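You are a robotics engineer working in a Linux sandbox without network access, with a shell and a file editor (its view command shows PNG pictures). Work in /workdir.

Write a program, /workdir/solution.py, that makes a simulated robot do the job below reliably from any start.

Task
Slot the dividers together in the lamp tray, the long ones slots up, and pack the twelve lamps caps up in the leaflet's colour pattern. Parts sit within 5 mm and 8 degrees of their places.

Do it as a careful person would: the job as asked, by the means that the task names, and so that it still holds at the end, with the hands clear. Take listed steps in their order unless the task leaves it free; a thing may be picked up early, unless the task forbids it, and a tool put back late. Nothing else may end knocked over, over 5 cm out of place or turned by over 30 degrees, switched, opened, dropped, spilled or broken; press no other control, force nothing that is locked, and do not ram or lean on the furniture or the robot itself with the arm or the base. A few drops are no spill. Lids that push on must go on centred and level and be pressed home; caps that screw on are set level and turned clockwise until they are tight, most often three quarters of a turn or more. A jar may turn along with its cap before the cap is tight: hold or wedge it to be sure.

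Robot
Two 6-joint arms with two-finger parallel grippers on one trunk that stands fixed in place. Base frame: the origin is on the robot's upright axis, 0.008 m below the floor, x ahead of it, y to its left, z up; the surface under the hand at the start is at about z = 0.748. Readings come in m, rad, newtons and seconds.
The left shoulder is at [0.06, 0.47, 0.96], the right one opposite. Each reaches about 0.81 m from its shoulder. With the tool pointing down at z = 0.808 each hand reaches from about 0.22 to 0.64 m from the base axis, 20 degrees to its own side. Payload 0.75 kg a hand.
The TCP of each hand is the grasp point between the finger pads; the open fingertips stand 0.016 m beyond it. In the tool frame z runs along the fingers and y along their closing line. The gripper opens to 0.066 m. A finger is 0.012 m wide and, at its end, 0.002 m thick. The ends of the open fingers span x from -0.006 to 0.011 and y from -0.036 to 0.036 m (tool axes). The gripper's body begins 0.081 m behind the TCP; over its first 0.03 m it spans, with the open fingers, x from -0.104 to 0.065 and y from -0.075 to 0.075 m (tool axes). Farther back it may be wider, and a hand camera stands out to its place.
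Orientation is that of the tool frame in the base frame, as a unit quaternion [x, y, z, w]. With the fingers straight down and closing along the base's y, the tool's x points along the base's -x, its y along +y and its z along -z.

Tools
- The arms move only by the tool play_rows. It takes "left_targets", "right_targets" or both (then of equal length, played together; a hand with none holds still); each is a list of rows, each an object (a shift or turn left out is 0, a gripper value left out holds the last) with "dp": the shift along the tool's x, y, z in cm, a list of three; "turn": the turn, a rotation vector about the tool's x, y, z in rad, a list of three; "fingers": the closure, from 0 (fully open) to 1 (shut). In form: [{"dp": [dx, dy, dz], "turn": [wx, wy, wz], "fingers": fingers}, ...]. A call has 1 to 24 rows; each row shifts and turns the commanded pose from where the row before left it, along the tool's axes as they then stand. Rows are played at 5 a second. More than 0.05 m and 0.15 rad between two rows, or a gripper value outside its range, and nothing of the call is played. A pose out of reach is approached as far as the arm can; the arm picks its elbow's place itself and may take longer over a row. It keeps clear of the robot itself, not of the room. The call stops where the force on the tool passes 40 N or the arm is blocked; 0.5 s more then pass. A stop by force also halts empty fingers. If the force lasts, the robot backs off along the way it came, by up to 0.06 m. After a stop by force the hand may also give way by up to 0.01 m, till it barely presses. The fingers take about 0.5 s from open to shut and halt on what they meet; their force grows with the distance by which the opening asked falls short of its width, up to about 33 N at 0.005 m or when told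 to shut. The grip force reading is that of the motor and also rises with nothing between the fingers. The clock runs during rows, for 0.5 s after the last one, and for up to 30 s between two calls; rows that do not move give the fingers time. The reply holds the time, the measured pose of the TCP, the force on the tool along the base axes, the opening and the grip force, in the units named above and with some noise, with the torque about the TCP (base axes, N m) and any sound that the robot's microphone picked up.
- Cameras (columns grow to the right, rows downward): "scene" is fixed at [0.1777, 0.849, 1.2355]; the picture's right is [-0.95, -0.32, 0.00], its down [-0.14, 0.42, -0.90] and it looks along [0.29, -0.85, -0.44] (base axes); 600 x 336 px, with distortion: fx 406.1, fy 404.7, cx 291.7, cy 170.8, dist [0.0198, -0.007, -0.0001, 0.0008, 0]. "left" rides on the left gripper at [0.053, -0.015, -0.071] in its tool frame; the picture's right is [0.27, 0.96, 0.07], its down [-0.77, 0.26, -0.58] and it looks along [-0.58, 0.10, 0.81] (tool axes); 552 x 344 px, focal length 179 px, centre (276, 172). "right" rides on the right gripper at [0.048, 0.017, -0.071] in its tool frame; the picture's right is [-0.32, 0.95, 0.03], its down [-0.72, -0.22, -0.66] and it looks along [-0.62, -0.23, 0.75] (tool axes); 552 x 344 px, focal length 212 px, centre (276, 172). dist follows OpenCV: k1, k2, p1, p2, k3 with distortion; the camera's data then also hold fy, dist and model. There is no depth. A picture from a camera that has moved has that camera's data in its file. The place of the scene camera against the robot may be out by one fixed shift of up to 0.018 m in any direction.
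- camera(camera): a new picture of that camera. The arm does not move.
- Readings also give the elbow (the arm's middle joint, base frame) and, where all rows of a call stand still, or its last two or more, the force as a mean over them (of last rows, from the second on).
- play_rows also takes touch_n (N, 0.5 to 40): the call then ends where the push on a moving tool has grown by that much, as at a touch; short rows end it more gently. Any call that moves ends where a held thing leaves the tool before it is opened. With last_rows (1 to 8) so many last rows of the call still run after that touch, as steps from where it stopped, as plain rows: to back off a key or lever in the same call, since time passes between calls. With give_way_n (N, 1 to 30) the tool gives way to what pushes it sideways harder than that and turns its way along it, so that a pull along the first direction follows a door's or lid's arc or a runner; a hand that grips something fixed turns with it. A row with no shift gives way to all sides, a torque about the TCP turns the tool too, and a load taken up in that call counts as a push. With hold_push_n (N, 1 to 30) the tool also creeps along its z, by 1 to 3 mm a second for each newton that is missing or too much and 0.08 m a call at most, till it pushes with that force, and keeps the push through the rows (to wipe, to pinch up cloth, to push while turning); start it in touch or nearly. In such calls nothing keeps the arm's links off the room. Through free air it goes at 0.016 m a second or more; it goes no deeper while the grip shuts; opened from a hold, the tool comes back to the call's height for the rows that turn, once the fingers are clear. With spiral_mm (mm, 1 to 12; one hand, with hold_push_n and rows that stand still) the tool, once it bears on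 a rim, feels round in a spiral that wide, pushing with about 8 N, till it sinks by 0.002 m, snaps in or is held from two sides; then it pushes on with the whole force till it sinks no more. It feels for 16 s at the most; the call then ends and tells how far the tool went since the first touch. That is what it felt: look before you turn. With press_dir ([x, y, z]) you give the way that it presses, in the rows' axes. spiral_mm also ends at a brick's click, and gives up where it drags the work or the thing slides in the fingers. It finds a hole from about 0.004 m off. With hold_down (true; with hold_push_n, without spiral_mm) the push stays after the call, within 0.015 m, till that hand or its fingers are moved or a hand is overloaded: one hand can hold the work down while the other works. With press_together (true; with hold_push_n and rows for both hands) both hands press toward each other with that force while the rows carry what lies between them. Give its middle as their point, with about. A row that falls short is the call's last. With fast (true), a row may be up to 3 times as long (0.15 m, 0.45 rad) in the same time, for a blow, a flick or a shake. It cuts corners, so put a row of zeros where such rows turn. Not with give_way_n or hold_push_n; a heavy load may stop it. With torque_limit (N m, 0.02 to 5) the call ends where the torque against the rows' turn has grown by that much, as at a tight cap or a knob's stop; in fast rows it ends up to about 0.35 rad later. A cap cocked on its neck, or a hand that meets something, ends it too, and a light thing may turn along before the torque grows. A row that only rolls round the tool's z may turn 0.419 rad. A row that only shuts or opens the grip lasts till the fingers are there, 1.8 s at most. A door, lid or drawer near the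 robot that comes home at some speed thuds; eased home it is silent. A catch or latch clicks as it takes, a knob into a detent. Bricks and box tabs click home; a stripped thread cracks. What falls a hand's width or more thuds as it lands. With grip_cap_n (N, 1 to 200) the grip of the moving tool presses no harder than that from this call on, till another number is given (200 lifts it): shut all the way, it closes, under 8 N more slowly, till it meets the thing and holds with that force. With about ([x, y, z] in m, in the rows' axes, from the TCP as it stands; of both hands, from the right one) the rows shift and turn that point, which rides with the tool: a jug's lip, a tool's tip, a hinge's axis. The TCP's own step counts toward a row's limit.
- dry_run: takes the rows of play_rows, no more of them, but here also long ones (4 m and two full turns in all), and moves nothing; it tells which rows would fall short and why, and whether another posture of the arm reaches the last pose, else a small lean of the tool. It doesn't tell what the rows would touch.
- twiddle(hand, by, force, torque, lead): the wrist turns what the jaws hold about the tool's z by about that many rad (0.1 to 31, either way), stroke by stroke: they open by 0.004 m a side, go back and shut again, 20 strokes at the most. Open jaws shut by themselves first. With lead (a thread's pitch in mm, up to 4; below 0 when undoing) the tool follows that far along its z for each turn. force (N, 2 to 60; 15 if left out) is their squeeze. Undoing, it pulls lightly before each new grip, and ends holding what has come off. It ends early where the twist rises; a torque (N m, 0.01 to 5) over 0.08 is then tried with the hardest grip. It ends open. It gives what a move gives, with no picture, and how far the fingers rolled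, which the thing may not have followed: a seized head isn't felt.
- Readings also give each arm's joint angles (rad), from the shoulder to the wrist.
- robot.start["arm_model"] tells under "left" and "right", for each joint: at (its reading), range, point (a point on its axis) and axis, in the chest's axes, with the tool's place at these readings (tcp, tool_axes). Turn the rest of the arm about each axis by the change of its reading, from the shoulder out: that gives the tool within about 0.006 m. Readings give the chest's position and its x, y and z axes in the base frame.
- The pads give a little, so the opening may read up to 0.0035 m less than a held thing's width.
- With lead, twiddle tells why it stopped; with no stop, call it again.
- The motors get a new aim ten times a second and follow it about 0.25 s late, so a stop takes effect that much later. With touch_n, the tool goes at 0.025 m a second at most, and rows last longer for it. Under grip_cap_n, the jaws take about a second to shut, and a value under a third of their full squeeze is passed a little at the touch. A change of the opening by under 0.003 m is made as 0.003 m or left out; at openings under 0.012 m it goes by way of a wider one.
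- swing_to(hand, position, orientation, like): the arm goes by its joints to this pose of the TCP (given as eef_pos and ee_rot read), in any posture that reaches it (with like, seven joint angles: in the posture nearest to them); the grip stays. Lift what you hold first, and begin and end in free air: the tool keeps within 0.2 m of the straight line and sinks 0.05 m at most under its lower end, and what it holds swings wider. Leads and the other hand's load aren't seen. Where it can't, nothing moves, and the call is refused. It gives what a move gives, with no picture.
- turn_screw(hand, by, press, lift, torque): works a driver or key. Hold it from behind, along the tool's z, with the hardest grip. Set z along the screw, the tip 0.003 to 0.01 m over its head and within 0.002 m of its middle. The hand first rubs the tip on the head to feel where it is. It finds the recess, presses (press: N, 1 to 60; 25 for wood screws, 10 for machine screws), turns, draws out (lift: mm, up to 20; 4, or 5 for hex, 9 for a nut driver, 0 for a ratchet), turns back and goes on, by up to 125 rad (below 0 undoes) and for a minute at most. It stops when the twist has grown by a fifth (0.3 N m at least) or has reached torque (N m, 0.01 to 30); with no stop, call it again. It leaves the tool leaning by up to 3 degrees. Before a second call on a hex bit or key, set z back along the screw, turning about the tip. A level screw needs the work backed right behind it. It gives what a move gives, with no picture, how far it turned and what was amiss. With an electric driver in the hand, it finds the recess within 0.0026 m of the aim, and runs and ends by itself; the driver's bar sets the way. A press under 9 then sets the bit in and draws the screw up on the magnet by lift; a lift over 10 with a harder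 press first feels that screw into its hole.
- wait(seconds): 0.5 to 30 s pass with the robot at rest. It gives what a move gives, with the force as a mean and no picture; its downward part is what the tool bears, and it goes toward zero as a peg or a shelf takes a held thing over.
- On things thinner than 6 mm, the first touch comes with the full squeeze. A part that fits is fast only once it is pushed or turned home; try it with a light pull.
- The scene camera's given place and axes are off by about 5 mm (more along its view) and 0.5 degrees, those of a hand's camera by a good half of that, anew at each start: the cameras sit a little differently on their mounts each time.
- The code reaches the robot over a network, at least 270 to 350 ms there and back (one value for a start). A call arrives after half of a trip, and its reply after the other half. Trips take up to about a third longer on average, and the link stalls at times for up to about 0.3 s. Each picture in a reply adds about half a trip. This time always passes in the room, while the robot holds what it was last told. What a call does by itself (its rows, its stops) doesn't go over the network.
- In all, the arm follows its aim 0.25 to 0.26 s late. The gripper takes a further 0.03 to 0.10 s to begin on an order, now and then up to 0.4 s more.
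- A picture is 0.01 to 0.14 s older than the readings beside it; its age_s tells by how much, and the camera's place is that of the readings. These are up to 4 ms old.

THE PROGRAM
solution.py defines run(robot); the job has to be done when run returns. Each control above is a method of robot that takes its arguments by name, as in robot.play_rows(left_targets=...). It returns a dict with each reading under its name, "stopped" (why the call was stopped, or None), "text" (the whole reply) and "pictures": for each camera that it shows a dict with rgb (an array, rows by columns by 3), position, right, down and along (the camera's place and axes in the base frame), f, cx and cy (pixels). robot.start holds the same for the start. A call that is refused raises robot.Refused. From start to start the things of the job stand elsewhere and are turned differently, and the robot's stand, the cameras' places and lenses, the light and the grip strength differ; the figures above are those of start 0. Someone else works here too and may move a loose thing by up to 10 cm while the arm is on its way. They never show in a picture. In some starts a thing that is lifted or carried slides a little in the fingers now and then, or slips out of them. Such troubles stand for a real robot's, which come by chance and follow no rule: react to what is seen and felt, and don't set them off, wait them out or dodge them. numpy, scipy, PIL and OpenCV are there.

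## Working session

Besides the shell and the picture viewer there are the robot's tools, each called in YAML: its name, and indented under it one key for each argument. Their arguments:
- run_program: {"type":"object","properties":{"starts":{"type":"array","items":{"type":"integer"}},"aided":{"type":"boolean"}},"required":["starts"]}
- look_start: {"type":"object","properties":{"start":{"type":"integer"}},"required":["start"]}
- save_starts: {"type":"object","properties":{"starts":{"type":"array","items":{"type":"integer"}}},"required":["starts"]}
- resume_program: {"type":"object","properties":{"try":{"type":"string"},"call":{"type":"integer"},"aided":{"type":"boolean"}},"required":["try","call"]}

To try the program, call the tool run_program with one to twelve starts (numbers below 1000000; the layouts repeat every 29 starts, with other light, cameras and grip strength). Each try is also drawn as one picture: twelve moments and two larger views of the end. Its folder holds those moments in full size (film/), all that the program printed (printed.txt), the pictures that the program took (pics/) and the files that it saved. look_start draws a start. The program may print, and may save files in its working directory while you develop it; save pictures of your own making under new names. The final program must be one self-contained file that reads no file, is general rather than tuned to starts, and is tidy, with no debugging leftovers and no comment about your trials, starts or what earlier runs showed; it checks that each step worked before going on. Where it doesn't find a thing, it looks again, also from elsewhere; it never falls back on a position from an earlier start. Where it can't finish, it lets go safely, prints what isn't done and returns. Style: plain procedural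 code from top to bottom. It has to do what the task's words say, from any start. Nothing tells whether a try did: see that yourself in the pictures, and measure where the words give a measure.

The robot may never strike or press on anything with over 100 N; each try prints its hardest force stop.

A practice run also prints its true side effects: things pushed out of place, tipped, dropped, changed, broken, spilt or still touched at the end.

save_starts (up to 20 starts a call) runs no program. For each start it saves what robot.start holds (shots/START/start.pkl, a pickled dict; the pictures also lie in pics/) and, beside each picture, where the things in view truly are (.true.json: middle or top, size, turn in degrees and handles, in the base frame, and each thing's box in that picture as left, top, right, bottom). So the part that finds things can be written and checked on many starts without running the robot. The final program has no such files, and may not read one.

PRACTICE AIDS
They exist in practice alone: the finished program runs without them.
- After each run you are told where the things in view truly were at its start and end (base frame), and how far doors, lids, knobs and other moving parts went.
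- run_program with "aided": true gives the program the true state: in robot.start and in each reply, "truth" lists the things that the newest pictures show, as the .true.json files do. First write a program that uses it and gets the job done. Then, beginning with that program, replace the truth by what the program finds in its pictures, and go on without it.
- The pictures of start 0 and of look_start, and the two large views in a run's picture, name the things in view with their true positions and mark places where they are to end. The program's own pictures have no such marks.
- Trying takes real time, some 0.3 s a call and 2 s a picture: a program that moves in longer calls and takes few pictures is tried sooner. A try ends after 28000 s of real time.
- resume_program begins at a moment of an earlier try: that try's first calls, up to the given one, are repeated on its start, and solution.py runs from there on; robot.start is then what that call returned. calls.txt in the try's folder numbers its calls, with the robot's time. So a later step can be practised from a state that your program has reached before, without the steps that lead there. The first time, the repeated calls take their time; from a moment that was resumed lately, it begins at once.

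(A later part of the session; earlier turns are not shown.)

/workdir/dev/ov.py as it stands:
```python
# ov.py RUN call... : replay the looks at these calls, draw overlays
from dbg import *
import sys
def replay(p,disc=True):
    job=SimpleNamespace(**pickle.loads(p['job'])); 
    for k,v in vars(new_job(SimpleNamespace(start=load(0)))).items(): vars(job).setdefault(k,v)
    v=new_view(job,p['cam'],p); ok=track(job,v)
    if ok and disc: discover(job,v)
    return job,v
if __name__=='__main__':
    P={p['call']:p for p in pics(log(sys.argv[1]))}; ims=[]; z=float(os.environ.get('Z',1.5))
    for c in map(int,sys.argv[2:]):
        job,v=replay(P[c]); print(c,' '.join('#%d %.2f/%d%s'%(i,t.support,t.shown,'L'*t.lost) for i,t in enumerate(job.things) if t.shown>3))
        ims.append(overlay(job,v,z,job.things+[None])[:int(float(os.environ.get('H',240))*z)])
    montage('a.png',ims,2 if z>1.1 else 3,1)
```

```bash
cd /workdir/dev; ls; wc -l src/*.py; cat /tmp/t.py
```

```text
ba.py
ba6.pkl
build.py
calls.py
common.py
crop.py
dbg.py
e1.py
e2.py
ed.py
fing.py
fing2.py
fing3.py
fit6.pkl
good_013.py
jl.py
kin.py
leaf.pkl
leaf.py
lenerr.py
lib0.py
mkresume.py
ov.py
rel.py
reopen.py
slides.py
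sol_.py
src
src_016
src_018
src_019
t1.py
t2.py
t3.py
t4.py
t5.py
tctl.py
tp.py
tplan.py
trk.py
ts.sh
tsurvey.py
x_exp.py
x_log.py
x_probe.py
x_survey.py
   178 src/10_head.py
   151 src/20_models.py
   125 src/30_filter.py
   400 src/40_track.py
   122 src/50_room.py
   178 src/55_motion.py
   149 src/60_find.py
    60 src/65_leaflet.py
   367 src/70_plan.py
    97 src/80_look.py
   189 src/85_steps.py
    96 src/90_main.py
  2112 total
import sys; sys.path.insert(0,'/workdir/dev')
from ov import *
P=[p for p in pics(log('019_start79')) if p['job']]; print(P[-1]['call'])
job=SimpleNamespace(**pickle.loads(P[-1]['job'])); l=job.things[8]
for k in range(4):
    t=time.time(); m=plan_rest(job,l); print('rest',m and (m.margin,m.goal[:3,3],m.goal[:3,2]),time.time()-t)
    r=plan_roll(job,l); print(r and (r[0],r[1][:3,3],r[1][:3,2],r[2][:3,3],motor_joints(job,r[0],r[1])))
    if not r: break
    rest_on(job,l,'table',sliding(MM,.01),shifted(pose_of(job,l),(r[2]-r[1])[:3,3]*0.4))
```

```bash
cd /workdir/dev; cat src/10_head.py src/70_plan.py
```

```text
"""Slot the dividers together in the lamp tray and pack the lamps in the leaflet's pattern.

The hand cameras fit edge models of the tray, dividers, lamps and fingers. One Kalman filter holds
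the poses of all things, their common scale, the table's height and the errors of both arms.
Grips are chosen by reach and clearance, and every step is checked in a new picture.
"""
from itertools import chain, islice, product
from types import SimpleNamespace

import cv2
import numpy as np
from scipy import ndimage
from scipy.spatial.transform import Rotation

MM = 0.001
X, Y, Z = np.eye(3)
HANDS = ("left", "right")
OTHER = {"left": "right", "right": "left"}
SIDE = {"left": 1, "right": -1}
COLOURS = ("red", "yellow", "blue")
KINDS = ("tray",) + 2 * ("long",) + 3 * ("short",) + 12 * ("lamp",)

# The robot.
UPPER_ARM = np.array([0.05955, 0.0, 0.3])
FOREARM = 0.3
WRIST_TO_TCP = 0.1998
JOINT_SIGNS = {"left": np.array([-1, 1, 1, -1, 1, -1]), "right": np.ones(6)}
STRETCH = 0.6  # the farthest that the wrist is taken from the shoulder
JOINT_LOW = np.array([-1.9, -1.2, 0.4, -2.2, 0.2, -2.9])
JOINT_HIGH = np.array([1.9, 1.195, 2.8, 2.2, 2.1, 2.9])
LEAD = 0.001 * np.array([[-3, -90, -14, -3, -7, -3], [3, -5, 4, 3, 5, 3]])  # friction lag, backward and forward
FULL_OPENING = 0.066
FINGER_SECTIONS = MM * np.array([  # z, least x, greatest x, thickness
    [17, -2, 8.5, 2], [-32, -20, 18, 23], [-44, -25, 27, 25], [-55, -28, 29, 26], [-63, -25, 23, 26],
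    [-80, -25, 23, 26]])
HAND_BOXES = MM * np.array([  # rail, camera, bracket, motors
    [[-38, -77, -105], [20, 77, -81]], [[42, -30, -111], [68, 30, -64]], [[-114, -28, -138], [-38, 28, -95]],
    [[-35, -38, -225], [30, 38, -105]]])
TRUNK = np.array([[[-0.2, -0.7, 0], [0.176, 0.7, 0.85]]] + [  # where the robot lets no hand go
    [[-0.2, y - 0.11, 0], [x, y + 0.11, z]] for y in (-0.47, 0.47) for x, z in ((0.2, 0.85), (0.16, 0.95))])
PAD = MM * np.array([3, 0, 8])  # the middle of the pads in the tool frame
TIP = MM * np.array([-2, 0, 17])  # the corner of the fingertips that is lowest when the tool leans outward

# The parts at scale 1. Their origin is the middle of the underside, x runs along their length.
TRAY = MM * np.array([110.5, 80.55, 49.7])  # half length, half width, height
TRAY_INSIDE = MM * np.array([102.85, 76.7, 3.8])  # half length, half width, floor
PITCH = 52.2 * MM
CELLS = np.array([[column - 1.5, 1 - row] for row in range(3) for column in range(4)])  # in pitches
HALF_LENGTH = {"long": 105.8 * MM, "short": 75.7 * MM}
DIVIDER_HEIGHT = 55.8 * MM
HALF_CARD = 2.0 * MM
HALF_SLOT = 2.67 * MM
LAMP_BODY = MM * np.array([[16, 0], [20.4, 1.8], [21.8, 5.1], [22, 28], [21.8, 48.6], [20.9, 53.4], [19.6, 56.2],
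                           [16.3, 58.1]])  # radius, height
LAMP_NECK = MM * np.array([[16.7, 58.1], [13.3, 78]])
LAMP_CAP = MM * np.array([[13, 78], [13, 95.5], [6, 104], [2.6, 104.8]])
LAMP_RADIUS = 22 * MM
LAMP_HEIGHT = 105 * MM
RACK = MM * np.array([  # the plate and the two combs under a divider
    [[-62, -21, -5], [62, 21, 0]], [[-60, -21, 0], [-36, 21, 19]], [[36, -21, 0], [60, 21, 19]]])

# The filter's state: scale, table height, then per arm its blocks, then six values per thing.
SCALE, TABLE = 0, 1
BLOCKS = {hand: {name: slice(first + a, first + b) for name, a, b in (
    ("base", 0, 6), ("joints", 6, 12), ("mount", 12, 18), ("shake", 18, 24), ("bloom", 24, 26))}
    for hand, first in zip(HANDS, (2, 28))}
ARM_DOUBT = np.r_[[0.008] * 3, [0.008] * 3, [0.015] * 3, [0.05] * 3, [0.004] * 3, [0.006] * 3,
                  [0.0003] * 3, [0.0012] * 3, 0.15, 0.15]


# ---------------------------------------------------------------- poses and the arms' kinematics

def rigid(shift=(0, 0, 0), turn=(0, 0, 0)):
    pose = np.eye(4)
    pose[:3, :3] = cv2.Rodrigues(np.array(turn, float))[0]
    pose[:3, 3] = shift
    return pose


def inverse(pose):
    back = np.eye(4)
    back[:3, :3] = pose[:3, :3].T
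    back[:3, 3] = -pose[:3, 3] @ pose[:3, :3]
    return back


def apply(pose, points):
    return points @ pose[:3, :3].T + pose[:3, 3]


def nudged(pose, step):
    return pose @ rigid(step[:3], step[3:])


def shifted(pose, shift):
    moved = pose.copy()
    moved[:3, 3] += shift
    return moved


def step_between(start, end):
    """The shift and turn that lead from one pose to another, along the axes of the first."""
    change = inverse(start) @ end
    return np.r_[change[:3, 3], Rotation.from_matrix(change[:3, :3]).as_rotvec()]


def norm(vectors):
    return np.sqrt(np.square(vectors).sum(-1))


def unit(vectors):
    return vectors / (norm(vectors)[..., None] + 1e-12)


def adjoint(pose):
    """Maps a small step along a pose's own axes to the same motion about the world's origin."""
    axes = pose[:3, :3]
    return np.block([[axes, np.cross(pose[:3, 3], axes.T).T], [np.zeros((3, 3)), axes]])


def arm_frames(joints):
    """The frames of the six joints and of the tool, seen from the shoulder."""
    frames, frame = [], np.eye(4)
    for link, axis, angle in zip((0 * Z, 0 * Z, UPPER_ARM, FOREARM * Z, 0 * Z, 0 * Z), (Z, Y, Y, Z, Y, Z), joints):
        frame = frame @ rigid(link, axis * angle)
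        frames.append(frame)
    return frames + [frame @ rigid(WRIST_TO_TCP * Z)]


def arm_joints(tool):
    """The joint angles, elbow up, for a tool pose seen from the shoulder. Too far gives a stretched arm."""
    wrist = tool[:3, 3] - WRIST_TO_TCP * tool[:3, 2]
    upper, crank = norm(UPPER_ARM), np.arctan2(UPPER_ARM[0], UPPER_ARM[2])
    bend = np.arccos(np.clip((wrist @ wrist - upper ** 2 - FOREARM ** 2) / (2 * upper * FOREARM), -1, 1))
    waist = np.arctan2(wrist[1], wrist[0])
    lean = np.arctan2(norm(wrist[:2]), wrist[2]) - np.arctan2(FOREARM * np.sin(bend), upper + FOREARM * np.cos(bend))
    rest = (rigid(turn=waist * Z) @ rigid(turn=(lean + bend) * Y))[:3, :3].T @ tool[:3, :3]
    return np.array([waist, lean - crank, bend + crank, np.arctan2(rest[1, 2], rest[0, 2]),
                     np.arccos(np.clip(rest[2, 2], -1, 1)), np.arctan2(rest[2, 1], -rest[2, 0])])


def shoulder_pose(job, hand):
    return nudged(rigid(job.shoulder[hand]), job.state[BLOCKS[hand]["base"]])


def read_pose(job, hand):
    return rigid(job.reading[hand + "_eef_pos"], Rotation.from_quat(job.reading[hand + "_ee_rot"]).as_rotvec())


def read_joints(job, hand):
    return np.delete(job.reading[hand + "_joint angles"], 2) * JOINT_SIGNS[hand]


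def true_frames(job, hand, joints):
    """Where the joints and the tool truly are when the motors read these angles."""
    shoulder = shoulder_pose(job, hand)
    return [shoulder @ frame for frame in arm_frames(joints + job.state[BLOCKS[hand]["joints"]])]


def tool_pose(job, hand):
    """Where the tool truly is now."""
    joints = read_joints(job, hand)
    rounding = inverse(shifted(arm_frames(joints)[-1], job.shoulder[hand])) @ job.read[hand]
    return nudged(true_frames(job, hand, joints)[-1] @ rounding, job.state[BLOCKS[hand]["shake"]])


def motor_joints(job, hand, tool):
    """The motor angles that truly bring the tool to this pose."""
    tool = nudged(tool, -job.state[BLOCKS[hand]["shake"]])
    return arm_joints(inverse(shoulder_pose(job, hand)) @ tool) - job.state[BLOCKS[hand]["joints"]]


def joint_margin(joints):
    return min((joints - JOINT_LOW).min(), (JOINT_HIGH - joints).min())


def reaches(job, hand, tool):
    return joint_margin(motor_joints(job, hand, tool)) >= 0.012
# ---------------------------------------------------------------- choosing the next move

AMPLE, SCANT = 9 * MM, 2 * MM  # a margin that needs no bettering, and the least that will do
TURNS = {kind: [rigid(turn=2 * np.pi * k / ways * Z) for k in range(ways)]
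         for kind, ways in (("lamp", 24), ("long", 2), ("short", 2))}
TAKING, LEAVING = 0, 1
OPENINGS = {"lamp": (48 * MM, 38 * MM), "long": (28 * MM, 14 * MM), "short": (28 * MM, 14 * MM)}
SLIT = 6 * MM  # the opening of fingers that only push


def is_upright(pose):
    return pose[2, 2] > 0.95


def grip_at(point, tilt):
    """The tool's pose on a thing that it holds from above at a point, closing along y and leaning about y."""
    return rigid(point, (np.pi + np.radians(tilt)) * Y) @ rigid(-PAD)


def grips_on(job, kind, pose):
    """The grips on a lamp's cap or a divider's top edge, the best first. A fallen lamp is taken by its body too."""
    scale = job.state[SCALE]
    if kind == "lamp":
        places = [(0, 88, tilt) for tilt in range(-72, 73, 8)]
        places += [(0, 36, tilt) for tilt in range(-165, 181, 15) if not is_upright(pose)]
        places.sort(key=lambda place: abs(place[2]) - place[1])
    else:
        along = (-84, -68, -32, -20, 20, 32, 68, 84) if kind == "long" else (-60, -46, -7, 0, 7, 46, 60)
        places = sorted(product(along, (42, 48), range(-60, 61, 10)), key=lambda place: np.abs(place) @ (0.7, 4, 1))
    return [grip_at(MM * scale * np.array([x, 0, z]), tilt) for x, z, tilt in places]


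def is_broad(kind, grip):
    """Whether a grip spans a lamp's body or a divider's whole height."""
    return apply(grip, PAD)[2] < LAMP_NECK[0, 1] if kind == "lamp" else abs(grip[1, 1]) < 0.5


def opening_for(kind, grip, phase):
    return FULL_OPENING if is_broad(kind, grip) else OPENINGS[kind][phase]


def seats_of(job):
    """The places in the tray, in the order of the steps."""
    places = [("long", None, 0, y, 0) for y in (-0.5, 0.5)] + [("short", None, x, 0, np.pi / 2) for x in (-1, 0, 1)]
    places += [("lamp", colour, x, y, 0) for colour, (x, y) in zip(job.pattern, CELLS)]
    tray, scale = pose_of(job, job.tray), job.state[SCALE]
    return [SimpleNamespace(number=number, kind=kind, colour=colour,
                            pose=tray @ rigid(scale * np.r_[x * PITCH, y * PITCH, TRAY_INSIDE[2]], yaw * Z))
            for number, (kind, colour, x, y, yaw) in enumerate(places)]


def misfit(job, thing, pose):
    """How far a thing is from a pose: sideways, upward, and in angle."""
    change = inverse(pose) @ pose_of(job, thing)
    level = change[2, 2] if thing.kind == "lamp" else min(change[2, 2], abs(change[0, 0]))
    return norm(change[:2, 3]), change[2, 3], np.arccos(np.clip(level, -1, 1))


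def sits_at(job, thing, pose):
    return (np.abs(misfit(job, thing, pose)) < (4.5 * MM, 3 * MM, 0.11)).all()


def empty_seats(job):
    return [seat for seat in seats_of(job) if all(thing.seat != seat.number for thing in job.things)]


def loose_things(job, *kinds):
    return [thing for thing in present(job, *kinds) if thing.seat is None and thing is not job.tray]


def note_seated(job):
    """Notes the things that are seen to sit in a seat of theirs. The tray holds them there, and they are left alone."""
    for thing in loose_things(job):
        thing.seat = next((seat.number for seat in empty_seats(job) if thing.carrier == "tray" and thing.sightings > 1
                           and (seat.kind, seat.colour) == (thing.kind, thing.colour)
                           and sits_at(job, thing, seat.pose)), None)


def over_tray(job, point):
    return (np.abs(apply(inverse(pose_of(job, job.tray)), point)[:2]) < TRAY[:2] * job.state[SCALE]).all()


def entry_lift(job, pose):
    """From how high a thing at this pose is lowered straight, or how high it is lifted straight."""
    return DIVIDER_HEIGHT * job.state[SCALE] + 8 * MM if over_tray(job, pose[:3, 3]) else 30 * MM


def strain(job, hand, tool):
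    """How awkward a pose is for the arm."""
    joints = motor_joints(job, hand, tool)
    return (20 * max(norm(wrist_of(job, hand, tool)) - 0.54, 0) + 0.5 * abs(joints[3]) + 0.15 * abs(joints[5])
            + 4 * max(0.3 - joint_margin(np.r_[0, 0, 1, joints[3:]]), 0))


def approach_to(tool):
    """The offset from which the open fingers come down around a thing."""
    return 36 * MM * unit(Z - tool[2, 1] * tool[:3, 1])


def hold_sweep(job, hand, kind, pose, tool, phase):
    """The points that hand and thing pass on their way to and from a hold, leaving out the thing's straight part."""
    load = surface_points(job, kind, inverse(tool) @ pose)
    column = column_over(job, hand, tool, lift_needed(job, tool, load))
    aside = [above for above in column if norm(above[:2, 3] - tool[:2, 3]) > MM]
    if abs(tool[2, 1]) > 0.1:
        column += [shifted(above, approach_to(tool)) for above in column]
    fingers = hand_points(opening_for(kind, inverse(pose) @ tool, phase))
    return np.vstack([swept(column, fingers)] + [apply(above, load) for above in aside])


def best_hold(job, hand, kind, pose, grip, room, phase):
    """The tool pose for a grip on a thing at this pose, and its margin of clearance and reach."""
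    entry = entry_lift(job, pose) * Z
    choices = []
    for turn in TURNS[kind]:
        tool = pose @ turn @ grip
        wrist = wrist_of(job, hand, tool)
        reserve = STRETCH - max(norm(wrist), norm(wrist + entry))
        if (reserve > 0 and tool[2, 2] < 0 and abs(tool[2, 1]) < (0.4 if kind == "lamp" else 0.9)
                and reaches(job, hand, tool) and reaches(job, hand, shifted(tool, entry))
                and sum(who == hand and is_near(tool, failure, 25 * MM) for who, failure in job.failed) < 2):
            choices.append((strain(job, hand, tool), reserve / 2, tool))
    best = -np.inf, None
    for _, reserve, tool in sorted(choices, key=lambda choice: choice[0]):
        if reserve > best[0] and best[0] < AMPLE:
            margin = min(reserve, AMPLE, clearance(room, hold_sweep(job, hand, kind, pose, tool, phase)))
            best = max(best, (margin, tool), key=lambda hold: hold[0])
    return best


def access(job, kind, pose, room, phase):
    """The margin with which any hand gets at a thing in this pose."""
    best = -np.inf
    for grip, hand in product(grips_on(job, kind, pose), HANDS):
        best = max(best, best_hold(job, hand, kind, pose, grip, room, phase)[0])
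        if best >= AMPLE:
            break
    return best


def new_move(margin, hand, take, put, goal, swap=None):
    return SimpleNamespace(margin=margin, hand=hand, take=take, put=put, goal=goal, swap=swap, thing=None,
                           last_hand=OTHER[hand] if swap else hand)


def plan_carry(job, kind, start, goal, room):
    """The best way for one hand to take a thing from start to goal, or None."""
    best = None
    for grip, hand in product(grips_on(job, kind, start), HANDS):
        least = best.margin + MM if best else SCANT
        if least > AMPLE:
            break
        if all(any(norm(wrist_of(job, hand, pose @ turn @ grip)) < STRETCH for turn in TURNS[kind])
               for pose in (start, goal)):
            margin, put = best_hold(job, hand, kind, goal, grip, room, LEAVING)
            if margin >= least:
                taking, take = best_hold(job, hand, kind, start, grip, room, TAKING)
                if taking >= least:
                    best = new_move(min(margin, taking), hand, take, put, goal)
    return best


def swap_pose(job, holds):
    """Where in the air two hands can both have these grips on a thing, or None."""
    best = np.inf, None
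    for x, yaw, pitch in product((0.3, 0.38), np.radians(range(0, 360, 30)), (0, -0.4, 0.4)):
        pose = rigid([x, 0, job.state[TABLE] + 0.2], yaw * Z) @ rigid(turn=pitch * Y)
        tools = [(hand, pose @ grip @ rigid(-back * Z)) for back in (0, 0.06) for hand, grip in holds.items()]
        if all(norm(wrist_of(job, hand, tool)) < STRETCH - 0.015 and reaches(job, hand, tool) for hand, tool in tools):
            wrists = {hand: apply(tool, -WRIST_TO_TCP * Z) for hand, tool in tools}
            cost = sum(strain(job, hand, tool) for hand, tool in tools) + 2 * abs(pitch)
            if wrists["left"][1] - wrists["right"][1] > 0.15 and cost < best[0]:
                best = cost, pose
    return best[1]


def all_holds(job, hand, kind, pose, room, phase):
    """The rank, margin and tool pose of each grip with which a hand gets at a thing in this pose."""
    holds = [best_hold(job, hand, kind, pose, grip, room, phase) for grip in grips_on(job, kind, pose)]
    return [(rank, margin, tool) for rank, (margin, tool) in enumerate(holds) if margin >= SCANT]


def plan_swap(job, thing, goal, room):
    """A way to take a divider to a goal by passing it from hand to hand, or None."""
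    kind, start, held = thing.kind, pose_of(job, thing), thing.carrier in HANDS
    pairs = []
    for hand in [thing.carrier] if held else HANDS:
        takes = [(0, AMPLE, tool_pose(job, hand))] if held else all_holds(job, hand, kind, start, room, TAKING)
        puts = all_holds(job, OTHER[hand], kind, goal, room, LEAVING) if takes else []
        pairs += [(-min(take[1], put[1]), take[0] + 2 * put[0], hand, take[2], put[2])
                  for take, put in product(takes, puts)]
    for (shortfall, _, hand, take, put), turn in product(sorted(pairs, key=lambda pair: pair[:2]), TURNS[kind]):
        first, second = inverse(start) @ take, turn @ inverse(goal) @ put
        if norm(apply(first, -0.12 * Z) - apply(second, -0.12 * Z)) > 0.14 and clearance(
                [hand_solid(first, opening_for(kind, first, TAKING))],
                apply(second, hand_points(opening_for(kind, second, TAKING)))) > 20 * MM:
            pose = swap_pose(job, {hand: first, OTHER[hand]: second})
            if pose is not None:
                return new_move(-shortfall, hand, take, put, goal, (pose, second))
    return None


def plan_move(job, thing, goal, room):
    """The best way to take a thing to a goal from where it is, be that in a hand, or None."""
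    strays = [obstacle for obstacle in room if any(obstacle.owner is other for other in loose_things(job))]
    if clearance(strays, swept([rigid(k * 0.02 * Z) for k in range(5)], surface_points(job, thing.kind, goal))) < MM:
        return None
    if thing.carrier in HANDS:
        margin, put = best_hold(job, thing.carrier, thing.kind, goal, inverse(thing.local), room, LEAVING)
        move = new_move(margin, thing.carrier, None, put, goal) if margin > 0 else None
    else:
        move = plan_carry(job, thing.kind, pose_of(job, thing), goal, room)
    if thing.kind != "lamp" and (move is None or move.margin < AMPLE / 2 and move.take is not None):
        move = max(filter(None, (move, plan_swap(job, thing, goal, room))), key=lambda way: way.margin, default=None)
    if move:
        move.thing = thing
    return move


def bearing(job, hand, point):
    return np.arctan2(*(point - job.shoulder[hand])[1::-1])


def remoteness(job, pose, pick=min):
    return pick(norm(pose[:2, 3] - shoulder_pose(job, hand)[:2, 3]) for hand in HANDS)


def free_spots(job, room):
    """Places on the table with room for a lamp, first those that both hands reach best."""
    grid = TABLE_GRID[[cv2.pointPolygonTest(job.ground, tuple(point / MM), True) > 0 for point in TABLE_GRID]]
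    points = np.insert(grid, 2, job.state[TABLE] + 20 * MM, axis=1)
    gaps = np.min([distances(obstacle, points) for obstacle in room[1:]], axis=0) - LAMP_RADIUS * job.state[SCALE]
    poses = [(rigid(point - 20 * MM * Z), gap) for point, gap in zip(points, gaps)
             if gap > 18 * MM and not over_tray(job, point)]
    spots = []
    for pose, _ in sorted(poses, key=lambda spot: remoteness(job, spot[0], max) - 2 * min(spot[1], 35 * MM)):
        if all(norm(pose[:3, 3] - spot[:3, 3]) > 0.04 for spot in spots):
            spots.append(pose)
    return spots[:40]


def plan_aside(job, lamp, fits, depth=2):
    """A move of a lamp to a free spot that fits, or of another lamp that is in the way of that."""
    start, room = pose_of(job, lamp), room_of(job, [lamp])
    spots = (spot for spot in free_spots(job, room) if norm(spot[:3, 3] - start[:3, 3]) > 0.03 and fits(spot))
    if access(job, "lamp", start, room, TAKING) >= SCANT:
        return next(filter(None, (plan_move(job, lamp, spot, room) for spot in spots)), None)
    return next(filter(None, (plan_clearing(job, lamp, spot, depth) for spot in islice(spots, 3))), None)


def plan_clearing(job, thing, goal, depth=3):
    """A move of a lamp that stands in the way of taking this thing to a goal."""
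    lamps = [lamp for lamp in loose_things(job, "lamp") if lamp is not thing]
    wish = plan_move(job, thing, goal, room_of(job, lamps + [thing])) if depth else None
    if wish is None:
        return None
    way = np.vstack([hold_sweep(job, wish.hand, thing.kind, pose_of(job, thing), wish.take, TAKING),
                     hold_sweep(job, wish.last_hand, thing.kind, goal, wish.put, LEAVING)])

    def is_clear(pose):
        return clearance([part_solid(job, "lamp", pose)], way) >= wish.margin

    lamps.sort(key=lambda lamp: remoteness(job, pose_of(job, lamp)))
    return next(filter(None, (plan_aside(job, lamp, is_clear, depth - 1) for lamp in lamps
                              if not is_clear(pose_of(job, lamp)))), None)


def plan_lamp(job, cells):
    """The next move toward filling these cells. No cell is filled that would shut off another cell or a lamp."""
    lamps = sorted(loose_things(job, "lamp"), key=lambda lamp: -remoteness(job, pose_of(job, lamp)))
    bare = room_of(job, lamps)
    targets = [(cell, cell.pose, LEAVING) for cell in cells]
    targets += [(lamp, pose_of(job, lamp), TAKING) for lamp in lamps]
    ghosts = [part_solid(job, "lamp", cell.pose, cell) for cell in cells]
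    at_risk = [(target, pose, phase, access(job, "lamp", pose, bare, phase)) for target, pose, phase in targets
               if access(job, "lamp", pose, bare + [ghost for ghost in ghosts if ghost.owner is not target],
                         phase) < 0.7 * AMPLE]
    options = []
    for ghost in sorted(ghosts, key=lambda ghost: -remoteness(job, ghost.owner.pose)):
        cell = ghost.owner
        shut = [target for target, pose, phase, margin in at_risk if target is not cell and margin >= SCANT
                and access(job, "lamp", pose, bare + [ghost], phase) < max(0.7 * margin, SCANT)]
        options.append((cell, shut))
        for lamp in lamps:
            if lamp.colour == cell.colour and all(target is lamp for target in shut):
                move = plan_move(job, lamp, cell.pose, room_of(job, [lamp]))
                if move:
                    return move
    for lamp in lamps:
        if any(target is lamp for _, shut in options for target in shut):
            move = plan_aside(job, lamp, lambda spot: access(job, "lamp", spot, bare + ghosts, TAKING) >= AMPLE)
            if move:
                return move
    for (cell, shut), lamp in product(sorted(options, key=lambda option: len(option[1])), lamps):
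        if lamp.colour == cell.colour:
            move = (shut and plan_move(job, lamp, cell.pose, room_of(job, [lamp])) or plan_clearing(job, lamp, cell.pose)
                    or plan_aside(job, lamp, lambda spot: plan_carry(job, "lamp", spot, cell.pose, bare)))
            if move:
                return move
    return None


def plan_divider(job, seats):
    """The next move toward seating a divider: the most remote seat first, with the divider that goes best."""
    dividers = sorted(loose_things(job, seats[0].kind), key=lambda thing: remoteness(job, pose_of(job, thing)))
    seats = sorted(seats, key=lambda seat: -remoteness(job, seat.pose))
    for seat, divider in product(seats, dividers):
        move = plan_move(job, divider, seat.pose, room_of(job, [divider]))
        if move:
            return move
    return next(filter(None, (plan_clearing(job, divider, seat.pose) for seat, divider in product(seats, dividers))),
                None)


def plan_rest(job, lamp):
    """A move that stands a lamp up on a free spot, or else lays it down so that this can be done next."""
    start, room, scale = pose_of(job, lamp), room_of(job, [lamp]), job.state[SCALE]
    if lamp.carrier not in HANDS and access(job, "lamp", start, room, TAKING) < SCANT:
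        return None
    spots = free_spots(job, room)
    spots = spots[:4] + sorted(spots[4:], key=lambda spot: remoteness(job, spot) + norm(spot[:3, 3] - start[:3, 3]))[:6]
    beds = [(spot @ rigid(turn=yaw * Z) @ rigid(scale * np.r_[-LAMP_HEIGHT / 2, 0, LAMP_RADIUS], np.pi / 2 * Y), spot)
            for spot in spots if spot[0, 3] > 0.3 for yaw in np.radians((180, 135, 225, 90, 270))]
    beds = (bed for bed, spot in beds if clearance(room[1:], surface_points(job, "lamp", bed)) > 15 * MM
            and plan_carry(job, "lamp", bed, spot, room))
    return next(filter(None, (plan_move(job, lamp, goal, room) for goal in chain(spots, beds))), None)


def plan_roll(job, lamp):
    """The hand and the ends of a fingertip's stroke that rolls a lying lamp to a handier place, or None."""
    pose, room, scale = pose_of(job, lamp), room_of(job, [lamp]), job.state[SCALE]

    def handiness(shift):
        there = shifted(pose, shift)
        return (clearance(room[1:], surface_points(job, "lamp", there)) - max(remoteness(job, there) - 0.55, 0)
                - max(0.3 - there[0, 3], 0))

    way = max((side * unit(np.cross(Z, pose[:3, 2])) for side in (-1, 1)), key=lambda way: handiness(0.04 * way))
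    if lamp.carrier != "table" or abs(pose[2, 2]) > 0.3 or handiness(0.04 * way) < handiness(0 * way) + 5 * MM:
        return None
    for tilt, along, hand in product(np.radians(range(0, 61, 2)), MM * np.array([29, 12, 46]), HANDS):
        touch = apply(pose, along * scale * Z) + 0.6 * LAMP_RADIUS * scale * (Z - way)
        start = rigid(touch, bearing(job, hand, touch) * Z) @ rigid(turn=(np.pi - tilt) * Y) @ rigid(-TIP)
        poses = [shifted(start, ahead * way + up * Z) for ahead in np.linspace(0, 0.08, 5) for up in (0.02, 0)]
        if (all(norm(wrist_of(job, hand, tool)) < STRETCH and reaches(job, hand, tool) for tool in poses)
                and clearance(room, swept(poses + column_over(job, hand, start, 0.12), hand_points(SLIT))) >= SCANT):
            return hand, start, poses[-1]
    return None


def plan_held(job, thing):
    """A way to set a held thing down where it was meant to go, or else in another seat or aside."""
    goals = [seat.pose for seat in empty_seats(job) if seat.kind == thing.kind != "lamp"]
    moves = (plan_move(job, thing, goal, room_of(job, [thing])) for goal in [pose_of(job, job.target)] + goals)
    return next(filter(None, moves), None) or (plan_rest(job, thing) if thing.kind == "lamp" else None)


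def plan_next(job):
    """The next move: of a lamp that has gone astray, or toward filling the next seat."""
    for lamp in loose_things(job, "lamp"):
        if not is_upright(pose_of(job, lamp)) or over_tray(job, middle_of(job, lamp)):
            move = plan_rest(job, lamp)
            if move:
                return move
    empty = empty_seats(job)
    empty = [seat for seat in empty if seat.kind == empty[0].kind]
    return (plan_lamp if empty[0].kind == "lamp" else plan_divider)(job, empty)
```

```bash
cd /workdir/dev; cat src/85_steps.py src/90_main.py src/55_motion.py
```

```text
# ---------------------------------------------------------------- taking and putting

GENTLY, FIRMLY = 12, 200  # limits of the grip in newtons


def name_of(thing):
    return f"{thing.colour} lamp" if thing.kind == "lamp" else f"{thing.kind} divider"


def has_hold(job, hand):
    return job.reading[hand + "_opening"] > 1.2 * MM and job.reading[hand + "_finger_force"] > 3


def check_hold(job, hand, thing):
    if not has_hold(job, hand):
        raise Setback(f"the {name_of(thing)} isn't in the {hand} hand")


def close_in(job, hand, thing, grip, approach):
    """Brings the open fingers around a thing by way of a stop this far off, and shuts them on it."""
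    start = middle_of(job, thing)
    for offset, level, upward in ((approach, 3 * MM, 8 * MM), (0 * Z, 1.2 * MM, 2.5 * MM)):
        slide_to(job, hand, shifted(pose_of(job, thing) @ grip, offset))
        look(job, hand)
        if thing.lost or thing.misses or norm(middle_of(job, thing) - start) > 8 * MM:
            raise Setback(f"the {name_of(thing)} isn't where it was")
        settle(job, hand, shifted(pose_of(job, thing) @ grip, offset), PAD[None], level, upward)
    set_fingers(job, hand, 0, grip_cap_n=GENTLY if is_broad(thing.kind, grip) else FIRMLY)
    check_hold(job, hand, thing)
    rest_on(job, thing, hand, sliding(MM, 0.02, MM, 0.02))


def take(job, move):
    hand, thing = move.hand, move.thing
    start, grip = middle_of(job, thing), inverse(pose_of(job, thing)) @ move.take
    opening = opening_for(thing.kind, grip, TAKING)
    park(job, OTHER[hand])
    if move.take[2, 0] < -0.25:  # The camera hangs under the tool and won't see the thing from above.
        inspect(job, start, hand)
    else:
        travel(job, hand, hovering(job, hand, move.take), opening)
        look(job, hand)
    for swerve in (0.5, -0.5):
        if not thing.lost and not is_seen(thing):
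            inspect(job, start, hand, swerve)
    thing.lost = not is_seen(thing)
    if thing.lost or norm(middle_of(job, thing) - start) > 8 * MM:
        raise Setback(f"the {name_of(thing)} isn't where it was")
    pose = pose_of(job, thing)
    if clearance(room_of(job, [thing]), hold_sweep(job, hand, thing.kind, pose, pose @ grip, TAKING)) < 0:
        raise Setback(f"something is in the way of the {name_of(thing)}")
    travel(job, hand, hovering(job, hand, shifted(pose @ grip, approach_to(pose @ grip))), opening)
    close_in(job, hand, thing, grip, approach_to(pose @ grip))
    look(job, hand)
    rise(job, hand)
    check_hold(job, hand, thing)
    look(job, hand)


def hand_over(job, move):
    giver, taker, thing = move.hand, move.last_hand, move.thing
    pose, grip = move.swap
    opening = opening_for(thing.kind, inverse(thing.local), TAKING)
    travel(job, giver, pose @ inverse(thing.local))
    travel(job, taker, pose_of(job, thing) @ grip @ rigid(-0.06 * Z), opening_for(thing.kind, grip, TAKING))
    check_hold(job, giver, thing)
    look(job, giver)
    look(job, taker)
    close_in(job, taker, thing, grip, -34 * MM * tool_pose(job, taker)[:3, 2])
    set_fingers(job, giver, opening)
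    slide_to(job, giver, tool_pose(job, giver) @ rigid(-0.06 * Z))
    park(job, giver)
    check_hold(job, taker, thing)
    look(job, taker)


def putting_pose(job, thing, place, height=0.0):
    """The tool's pose that holds a thing this high over a place, as thing and place are known now."""
    return shifted(carrier_pose(job, place.carrier) @ place.local @ inverse(thing.local), height * Z)


def feet_of(job, thing):
    """The ends of a held thing's underside, in the tool frame."""
    return apply(thing.local, np.outer([-1, 1], X) * HALF_LENGTH.get(thing.kind, 0) * job.state[SCALE])


def watch(job, hand, thing, place):
    """Looks at a held thing and its place, and tells whether both were seen.

    The other hand helps where one view isn't enough, as with a divider, which its own hand sees edge on.
    """
    check_hold(job, hand, thing)
    look(job, hand)
    unseen = [other for other in (thing, job.tray)[:1 + (place.carrier == "tray")] if not is_seen(other)]
    helper, point = OTHER[hand], pose_of(job, place)[:3, 3] + 0.08 * Z
    reserved = [part for height in (0, 0.07, 0.14)
                for part in arm_solids(job, hand, putting_pose(job, thing, place, height))]
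    headings = list(bearing(job, helper, point) + np.array([0, 0.5, -0.5]))
    if thing.kind != "lamp":  # A view of its face comes first.
        headings.sort(key=lambda heading: -min(abs((rigid(turn=-heading * Z) @ pose_of(job, thing))[0, 1]), 0.6))
    for tries, heading in enumerate(headings):
        if (unseen or thing.kind != "lamp" and tries == 0) and look_at(job, helper, point, heading, 0.9, 0.38, reserved):
            unseen = [other for other in unseen if not is_seen(other)]
    return not unseen


def lower(job, hand, thing, place, entry):
    """Lowers a held thing step by step from this height. False where it is held up."""
    feet = feet_of(job, thing)
    for height in np.linspace(entry, -MM, 1 + int(entry / (15 * MM if thing.kind == "lamp" else 10 * MM)))[1:]:
        goal = putting_pose(job, thing, place, height)
        slide_to(job, hand, goal, 7 * MM, free=False)
        lag = (apply(tool_pose(job, hand), feet) - apply(goal, feet))[:, 2].mean()
        if lag > 9 * MM:
            return False
    if lag > 2.5 * MM:
        slide_to(job, hand, shifted(goal, -lag * Z), 7 * MM, free=False)
    return True


def check_plan(job, move, place):
    if not is_near(putting_pose(job, move.thing, place), move.put, 4 * MM + move.margin):
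        raise Setback(f"the {name_of(move.thing)} has slid in the fingers, or its place has moved")


def put(job, move, place):
    hand, thing, entry = move.last_hand, move.thing, entry_lift(job, move.goal)
    check_plan(job, move, place)
    park(job, OTHER[hand])
    travel(job, hand, hovering(job, hand, putting_pose(job, thing, place)))
    job.failed.append((hand, move.put))
    for height in (None, entry + 5 * MM):
        if height:
            slide_to(job, hand, putting_pose(job, thing, place, height))
        if not watch(job, hand, thing, place):
            raise Setback(f"the {name_of(thing)} or its place can't be seen")
        check_plan(job, move, place)
    settle(job, hand, putting_pose(job, thing, place, entry), feet_of(job, thing), 1.2 * MM, 5 * MM)
    down = lower(job, hand, thing, place, entry)
    loosen(job, job.tray.block, sliding(1.5 * MM, 0.01))
    watch(job, hand, thing, place)
    if not down or (np.abs(misfit(job, thing, pose_of(job, place))) > (6 * MM, 6 * MM, 0.12)).any():
        raise Setback(f"the {name_of(thing)} didn't go into its place")
    set_fingers(job, hand, opening_for(thing.kind, inverse(thing.local), LEAVING))
    job.failed.pop()
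    rest_on(job, thing, place.carrier, sliding(1.5 * MM, 0.01), pose_of(job, place))
    rise(job, hand)


def confirm(job, hand, thing, place):
    """Sees where a thing that was let go has come to rest. One view alone doesn't show that it sits badly."""
    look(job, hand)
    for swerve in (0, 0.7, -0.7):
        if not (is_seen(thing) and sits_at(job, thing, pose_of(job, place))):
            rest_on(job, thing, place.carrier, sliding(1.5 * MM, 0.01), pose_of(job, place))
            inspect(job, middle_of(job, thing), hand, swerve)
    thing.lost = not is_seen(thing)


def carry(job, move):
    """Makes a move. A hold is listed as failed until it has worked."""
    carrier = "tray" if over_tray(job, move.goal[:3, 3]) else "table"
    job.target = place = SimpleNamespace(carrier=carrier, local=inverse(carrier_pose(job, carrier)) @ move.goal)
    if move.thing.carrier != move.hand:
        job.failed.append((move.hand, move.take))
        take(job, move)
        job.failed.pop()
    if move.swap:
        hand_over(job, move)
    place.local = place.local @ min(
        TURNS[move.thing.kind], key=lambda turn: norm(step_between(move.goal @ turn, move.put @ move.thing.local)))
    put(job, move, place)
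    confirm(job, move.last_hand, move.thing, place)


def roll_closer(job):
    """Rolls a fallen lamp that no grip gets at a little way, and has it sought anew. False where there is none."""
    for lamp in loose_things(job, "lamp"):
        stroke = plan_roll(job, lamp)
        if stroke:
            hand, start, end = stroke
            park(job, OTHER[hand])
            travel(job, hand, hovering(job, hand, start), SLIT)
            slide_to(job, hand, shifted(start, 0.02 * Z))
            lamp.lost = True
            for pose in (start, end):
                slide_to(job, hand, pose, 7 * MM, free=False)
            return True
    return False
# ---------------------------------------------------------------- the job

MOST_STEPS, MOST_SEARCHES = 80, 3


def clear_hands(job):
    """Lifts the hands above the things, and notes what has dropped out of them."""
    for hand in HANDS:
        thing = held_by(job, hand)
        if thing and not has_hold(job, hand):
            rest_on(job, thing, "table", sliding(MM, 0.01))
            thing.lost = True
        if held_by(job, hand) is None and job.reading[hand + "_finger_force"] > 3:
            set_fingers(job, hand, min(job.reading[hand + "_opening"] + 14 * MM, FULL_OPENING))
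        rise(job, hand)


def set_down(job, thing):
    """Lets go of a thing as it is held, low over the freest part of the table."""
    hand, room = thing.carrier, room_of(job, [thing])
    tool, points = tool_pose(job, hand), moving_points(job, hand)
    offset = np.r_[middle_of(job, thing)[:2], apply(tool, points)[:, 2].min() - 2 * MM]
    poses = [shifted(tool, spot[:3, 3] - offset) for spot in free_spots(job, room)]
    park(job, OTHER[hand])
    travel(job, hand, max(poses, key=lambda pose: (reaches(job, hand, pose), clearance(room[1:], apply(pose, points)))))
    set_fingers(job, hand, opening_for(thing.kind, inverse(thing.local), TAKING))
    rest_on(job, thing, "table", sliding(MM, 0.01))
    thing.lost = True
    rise(job, hand)


def look_over(job):
    """Looks at the full tray with both hands. A lamp that both plainly miss counts as lost."""
    for thing in job.things:
        thing.misses = 0
    for hand in HANDS:
        inspect(job, middle_of(job, job.tray), hand)
    for lamp in present(job, "lamp"):
        if lamp.misses >= 2:
            lamp.lost, lamp.seat = True, None


def next_step(job):
    """Does what the scene asks for next. False when nothing more can be done."""
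    clear_hands(job)
    if job.pattern is None:
        survey(job)
    load = held_by(job, "left") or held_by(job, "right")
    if missing(job) and job.searches < MOST_SEARCHES and (load is None or job.tray.lost):
        search(job)
    if job.tray.lost:
        return job.searches < MOST_SEARCHES
    note_seated(job)
    if not empty_seats(job):
        look_over(job)
        return bool(empty_seats(job))
    move = plan_held(job, load) if load else plan_next(job)
    if move:
        carry(job, move)
    elif job.failed:
        job.failed.clear()
    elif load:
        set_down(job, load)
    else:
        return roll_closer(job)
    return True


def finish(job):
    clear_hands(job)
    for hand in HANDS:
        if held_by(job, hand):
            set_down(job, held_by(job, hand))
        park(job, hand)


def run(robot):
    job = new_job(robot)
    for _ in range(MOST_STEPS):
        try:
            if not next_step(job):
                break
        except (Setback, robot.Refused) as setback:
            print("Setback:", setback)
            if job.pattern is None and job.searches >= MOST_SEARCHES:
                break
    try:
        finish(job)
    except (Setback, robot.Refused) as setback:
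        print("Setback:", setback)
    if job.pattern is None or job.tray.lost:
        print("Not done: the tray, its parts or the pattern weren't found.")
    elif empty_seats(job):
        print("Not done. Not in place:", ", ".join(name_of(seat) for seat in empty_seats(job)))
    else:
        print("Done: the dividers are slotted together and the lamps stand in the leaflet's pattern.")
# ---------------------------------------------------------------- moving the arms

LEVERS = np.array([0.7, 0.7, 0.45, 0.27, 0.27, 0.27])  # about how far a radian of each joint counts


class Setback(Exception):
    """A step didn't go as planned."""


def note(job, reply):
    job.reading = reply
    for hand in HANDS:
        job.read[hand] = read_pose(job, hand)


def aim_pose(job, hand, joints):
    return shifted(arm_frames(joints)[-1], job.shoulder[hand])


def exact_joints(job, hand):
    """The joint readings, freed of their noise by the steadier reading of the tool's position."""
    joints = read_joints(job, hand)
    frames = arm_frames(joints)
    tcp = frames[-1][:3, 3]
    slopes = [np.cross(frame[:3, axis], tcp - frame[:3, 3]) for frame, axis in zip(frames, (2, 1, 1, 2, 1, 2))]
    return joints + (job.read[hand][:3, 3] - job.shoulder[hand] - tcp) @ np.linalg.pinv(slopes)


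def play(job, hand, rows, **options):
    for first in range(0, len(rows), 24):
        note(job, job.robot.play_rows(**{hand + "_targets": rows[first:first + 24]}, **options))
        if job.reading["stopped"] or "out of reach" in job.reading["text"]:
            job.aim[hand] = exact_joints(job, hand)
            job.adrift.add(hand)
            raise Setback(f"the {hand} arm stopped: {job.reading['stopped'] or 'out of reach'}")


def rows_between(start, end):
    step = step_between(start, end)
    count = int(max(norm(step[:3]) / 0.049, norm(step[3:]) / 0.148)) + 1
    turn = step[3:] / count
    return [{"dp": (100 * step[:3] / count @ rigid(turn=k * turn)[:3, :3]).tolist(), "turn": turn.tolist()}
            for k in range(count)]


def lead_scale(joints):
    """The shoulder's friction grows with the arm's reach."""
    return np.r_[1, max(norm(arm_frames(joints)[4][:2, 3]), 0.2), np.ones(4)]


def follow(job, hand, path, rest=0, opening=None, free=True):
    """Moves through these motor angles. The aim runs ahead of each joint by as much as friction holds it back.

    In free air, the lag that is left at the end of the move refines that figure.
    """
    at, ways, each = exact_joints(job, hand), np.full(6, -1), np.arange(6)
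    rows = []
    for joints in path:
        moving = np.abs(joints - at) > 0.0005 / LEVERS
        ways, at = np.where(moving, joints > at, ways), np.where(moving, joints, at)
        aim = np.clip(joints + job.lead[hand][ways, each] * lead_scale(joints), JOINT_LOW - 0.08, JOINT_HIGH + 0.02)
        aim = np.where(moving, aim, job.aim[hand])
        rows += rows_between(aim_pose(job, hand, job.aim[hand]), aim_pose(job, hand, aim))
        job.aim[hand] = aim
    if opening is not None:
        rows[0]["fingers"] = 1 - opening / FULL_OPENING
    play(job, hand, rows + [{}] * rest)
    if free:
        lag = (job.aim[hand] - exact_joints(job, hand)) / lead_scale(at)
        for way, joint in zip(ways[ways >= 0], each[ways >= 0]):
            job.lead[hand][way, joint] += 0.25 * np.clip(lag[joint] - job.lead[hand][way, joint], -0.015, 0.015)


def path_through(job, hand, poses, stride):
    """Motor angles from where the arm is through these poses, about a stride apart."""
    corners = np.array([exact_joints(job, hand)] + [motor_joints(job, hand, pose) for pose in poses])
    corners[1:] = np.clip(corners[1:], JOINT_LOW, JOINT_HIGH)
    fine = np.vstack([np.linspace(a, b, 2 + int(norm((b - a) * LEVERS) / 0.05)) for a, b in zip(corners, corners[1:])])
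    tools = [arm_frames(joints)[-1] for joints in fine]
    steps = np.array([step_between(a, b) for a, b in zip(tools, tools[1:])])
    walked = np.r_[0, np.cumsum(np.maximum(norm(steps[:, :3]), 0.28 * norm(steps[:, 3:])) + 1e-9)]
    stops = np.linspace(0, walked[-1], 2 + int(walked[-1] / stride))[1:]
    return np.column_stack([np.interp(stops, walked, column) for column in fine.T])


def regain_aim(job, hand):
    """After a stop the commanded pose isn't known exactly. A swing to where the arm stands sets it anew."""
    joints = np.clip(exact_joints(job, hand), JOINT_LOW, JOINT_HIGH)
    pose = aim_pose(job, hand, joints)
    try:
        note(job, job.robot.swing_to(hand=hand, position=pose[:3, 3].tolist(),
                                     orientation=Rotation.from_matrix(pose[:3, :3]).as_quat().tolist(),
                                     like=job.reading[hand + "_joint angles"]))
    except job.robot.Refused:
        return
    job.aim[hand], job.lead[hand] = joints, LEAD.copy()
    job.adrift.discard(hand)


def is_near(pose, other, distance):
    step = step_between(pose, other)
    return norm(step[:3]) + 0.08 * norm(step[3:]) < distance


def hovering(job, hand, tool):
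    """The pose over this one in which the hand and its load are above the standing lamps."""
    return column_over(job, hand, tool, lift_needed(job, tool, moving_points(job, hand)))[-1]


def travel(job, hand, goal, opening=None):
    """Takes the tool up, over everything that stands on the table, and down to a pose."""
    if is_near(tool_pose(job, hand), goal, 15 * MM) and (
            opening is None or abs(job.reading[hand + "_opening"] - opening) < 3 * MM):
        return
    load, points = held_by(job, hand), moving_points(job, hand)
    droop = 0.03 if load and load.kind != "lamp" else 0.0  # A divider may swivel in the fingers.
    if hand in job.adrift and lift_needed(job, tool_pose(job, hand), points) < 0:
        regain_aim(job, hand)
    room = room_of(job, [load]) + arm_solids(job, OTHER[hand])
    best = -np.inf, None
    for extra, stretch in ((0, STRETCH), (0.03, STRETCH), (0.02, 0.5), (0.07, 0.55), (0.05, 0.42)):
        up, down = (column_over(job, hand, end, lift_needed(job, end, points) + droop + extra)
                    for end in (tool_pose(job, hand), goal))
        tops = [up[-1], drawn_in(job, hand, up[-1], stretch), drawn_in(job, hand, down[-1], stretch), down[-1]]
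        corners = [np.clip(motor_joints(job, hand, top), JOINT_LOW, JOINT_HIGH) for top in tops]
        across = [true_frames(job, hand, joints)[-1] for a, b in zip(corners, corners[1:])
                  for joints in np.linspace(a, b, 1 + int(norm((b - a) * LEVERS) / 0.02))]
        margin = clearance(room, swept(across, points))
        if margin > best[0] + MM:
            best = margin, up[1:] + tops[1:3] + down[::-1]
        if margin > 20 * MM:
            break
    follow(job, hand, path_through(job, hand, best[1], 0.036), 2, opening)


def slide_to(job, hand, goal, stride=12 * MM, free=True):
    """Takes the tool straight to a pose nearby."""
    start = tool_pose(job, hand)
    step = step_between(start, goal)
    shares = np.linspace(0, 1, 2 + int(norm(step[:3]) / (10 * MM)))[1:]
    line = [drawn_in(job, hand, nudged(start, share * step), STRETCH + 1.5 * MM) for share in shares]
    follow(job, hand, path_through(job, hand, line, stride), 1, free=free)


def settle(job, hand, goal, points, level, upward):
    """Corrects the tool's pose until these points of it are this near to where the goal has them."""
    for tries in range(8):
        error = apply(tool_pose(job, hand), points) - apply(goal, points)
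        height = error[:, 2].mean()
        miss = max(norm(error[:, :2]).max() / level, abs(height) / upward)
        if miss < 1 + 0.12 * tries:
            return
        boost = 1.5 * MM * tries * (height < -upward)  # The shoulder sticks on the way up.
        slide_to(job, hand, shifted(goal, (np.clip(height, -upward / 3, upward / 3) + boost) * Z))
    raise Setback(f"the {hand} hand doesn't get to its place")


def rise(job, hand):
    """Lifts the hand and what it holds above the standing lamps."""
    tool = tool_pose(job, hand)
    lift = lift_needed(job, tool, moving_points(job, hand))
    if lift > 10 * MM:
        follow(job, hand, path_through(job, hand, column_over(job, hand, tool, lift)[1:], 16 * MM), 1)


def set_fingers(job, hand, opening, **options):
    play(job, hand, [{"fingers": 1 - opening / FULL_OPENING}, {}], **options)


def upright_tool(hand, position, turn=0.0):
    return rigid(position, SIDE[hand] * turn * Z) @ rigid(turn=np.pi * Y)


def park(job, hand):
    """Takes a hand out of the other's way."""
    goal = upright_tool(hand, [0.33, SIDE[hand] * 0.46, job.state[TABLE] + 0.27], -0.5)
    if not is_near(tool_pose(job, hand), goal, 0.06):
        travel(job, hand, goal)
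```

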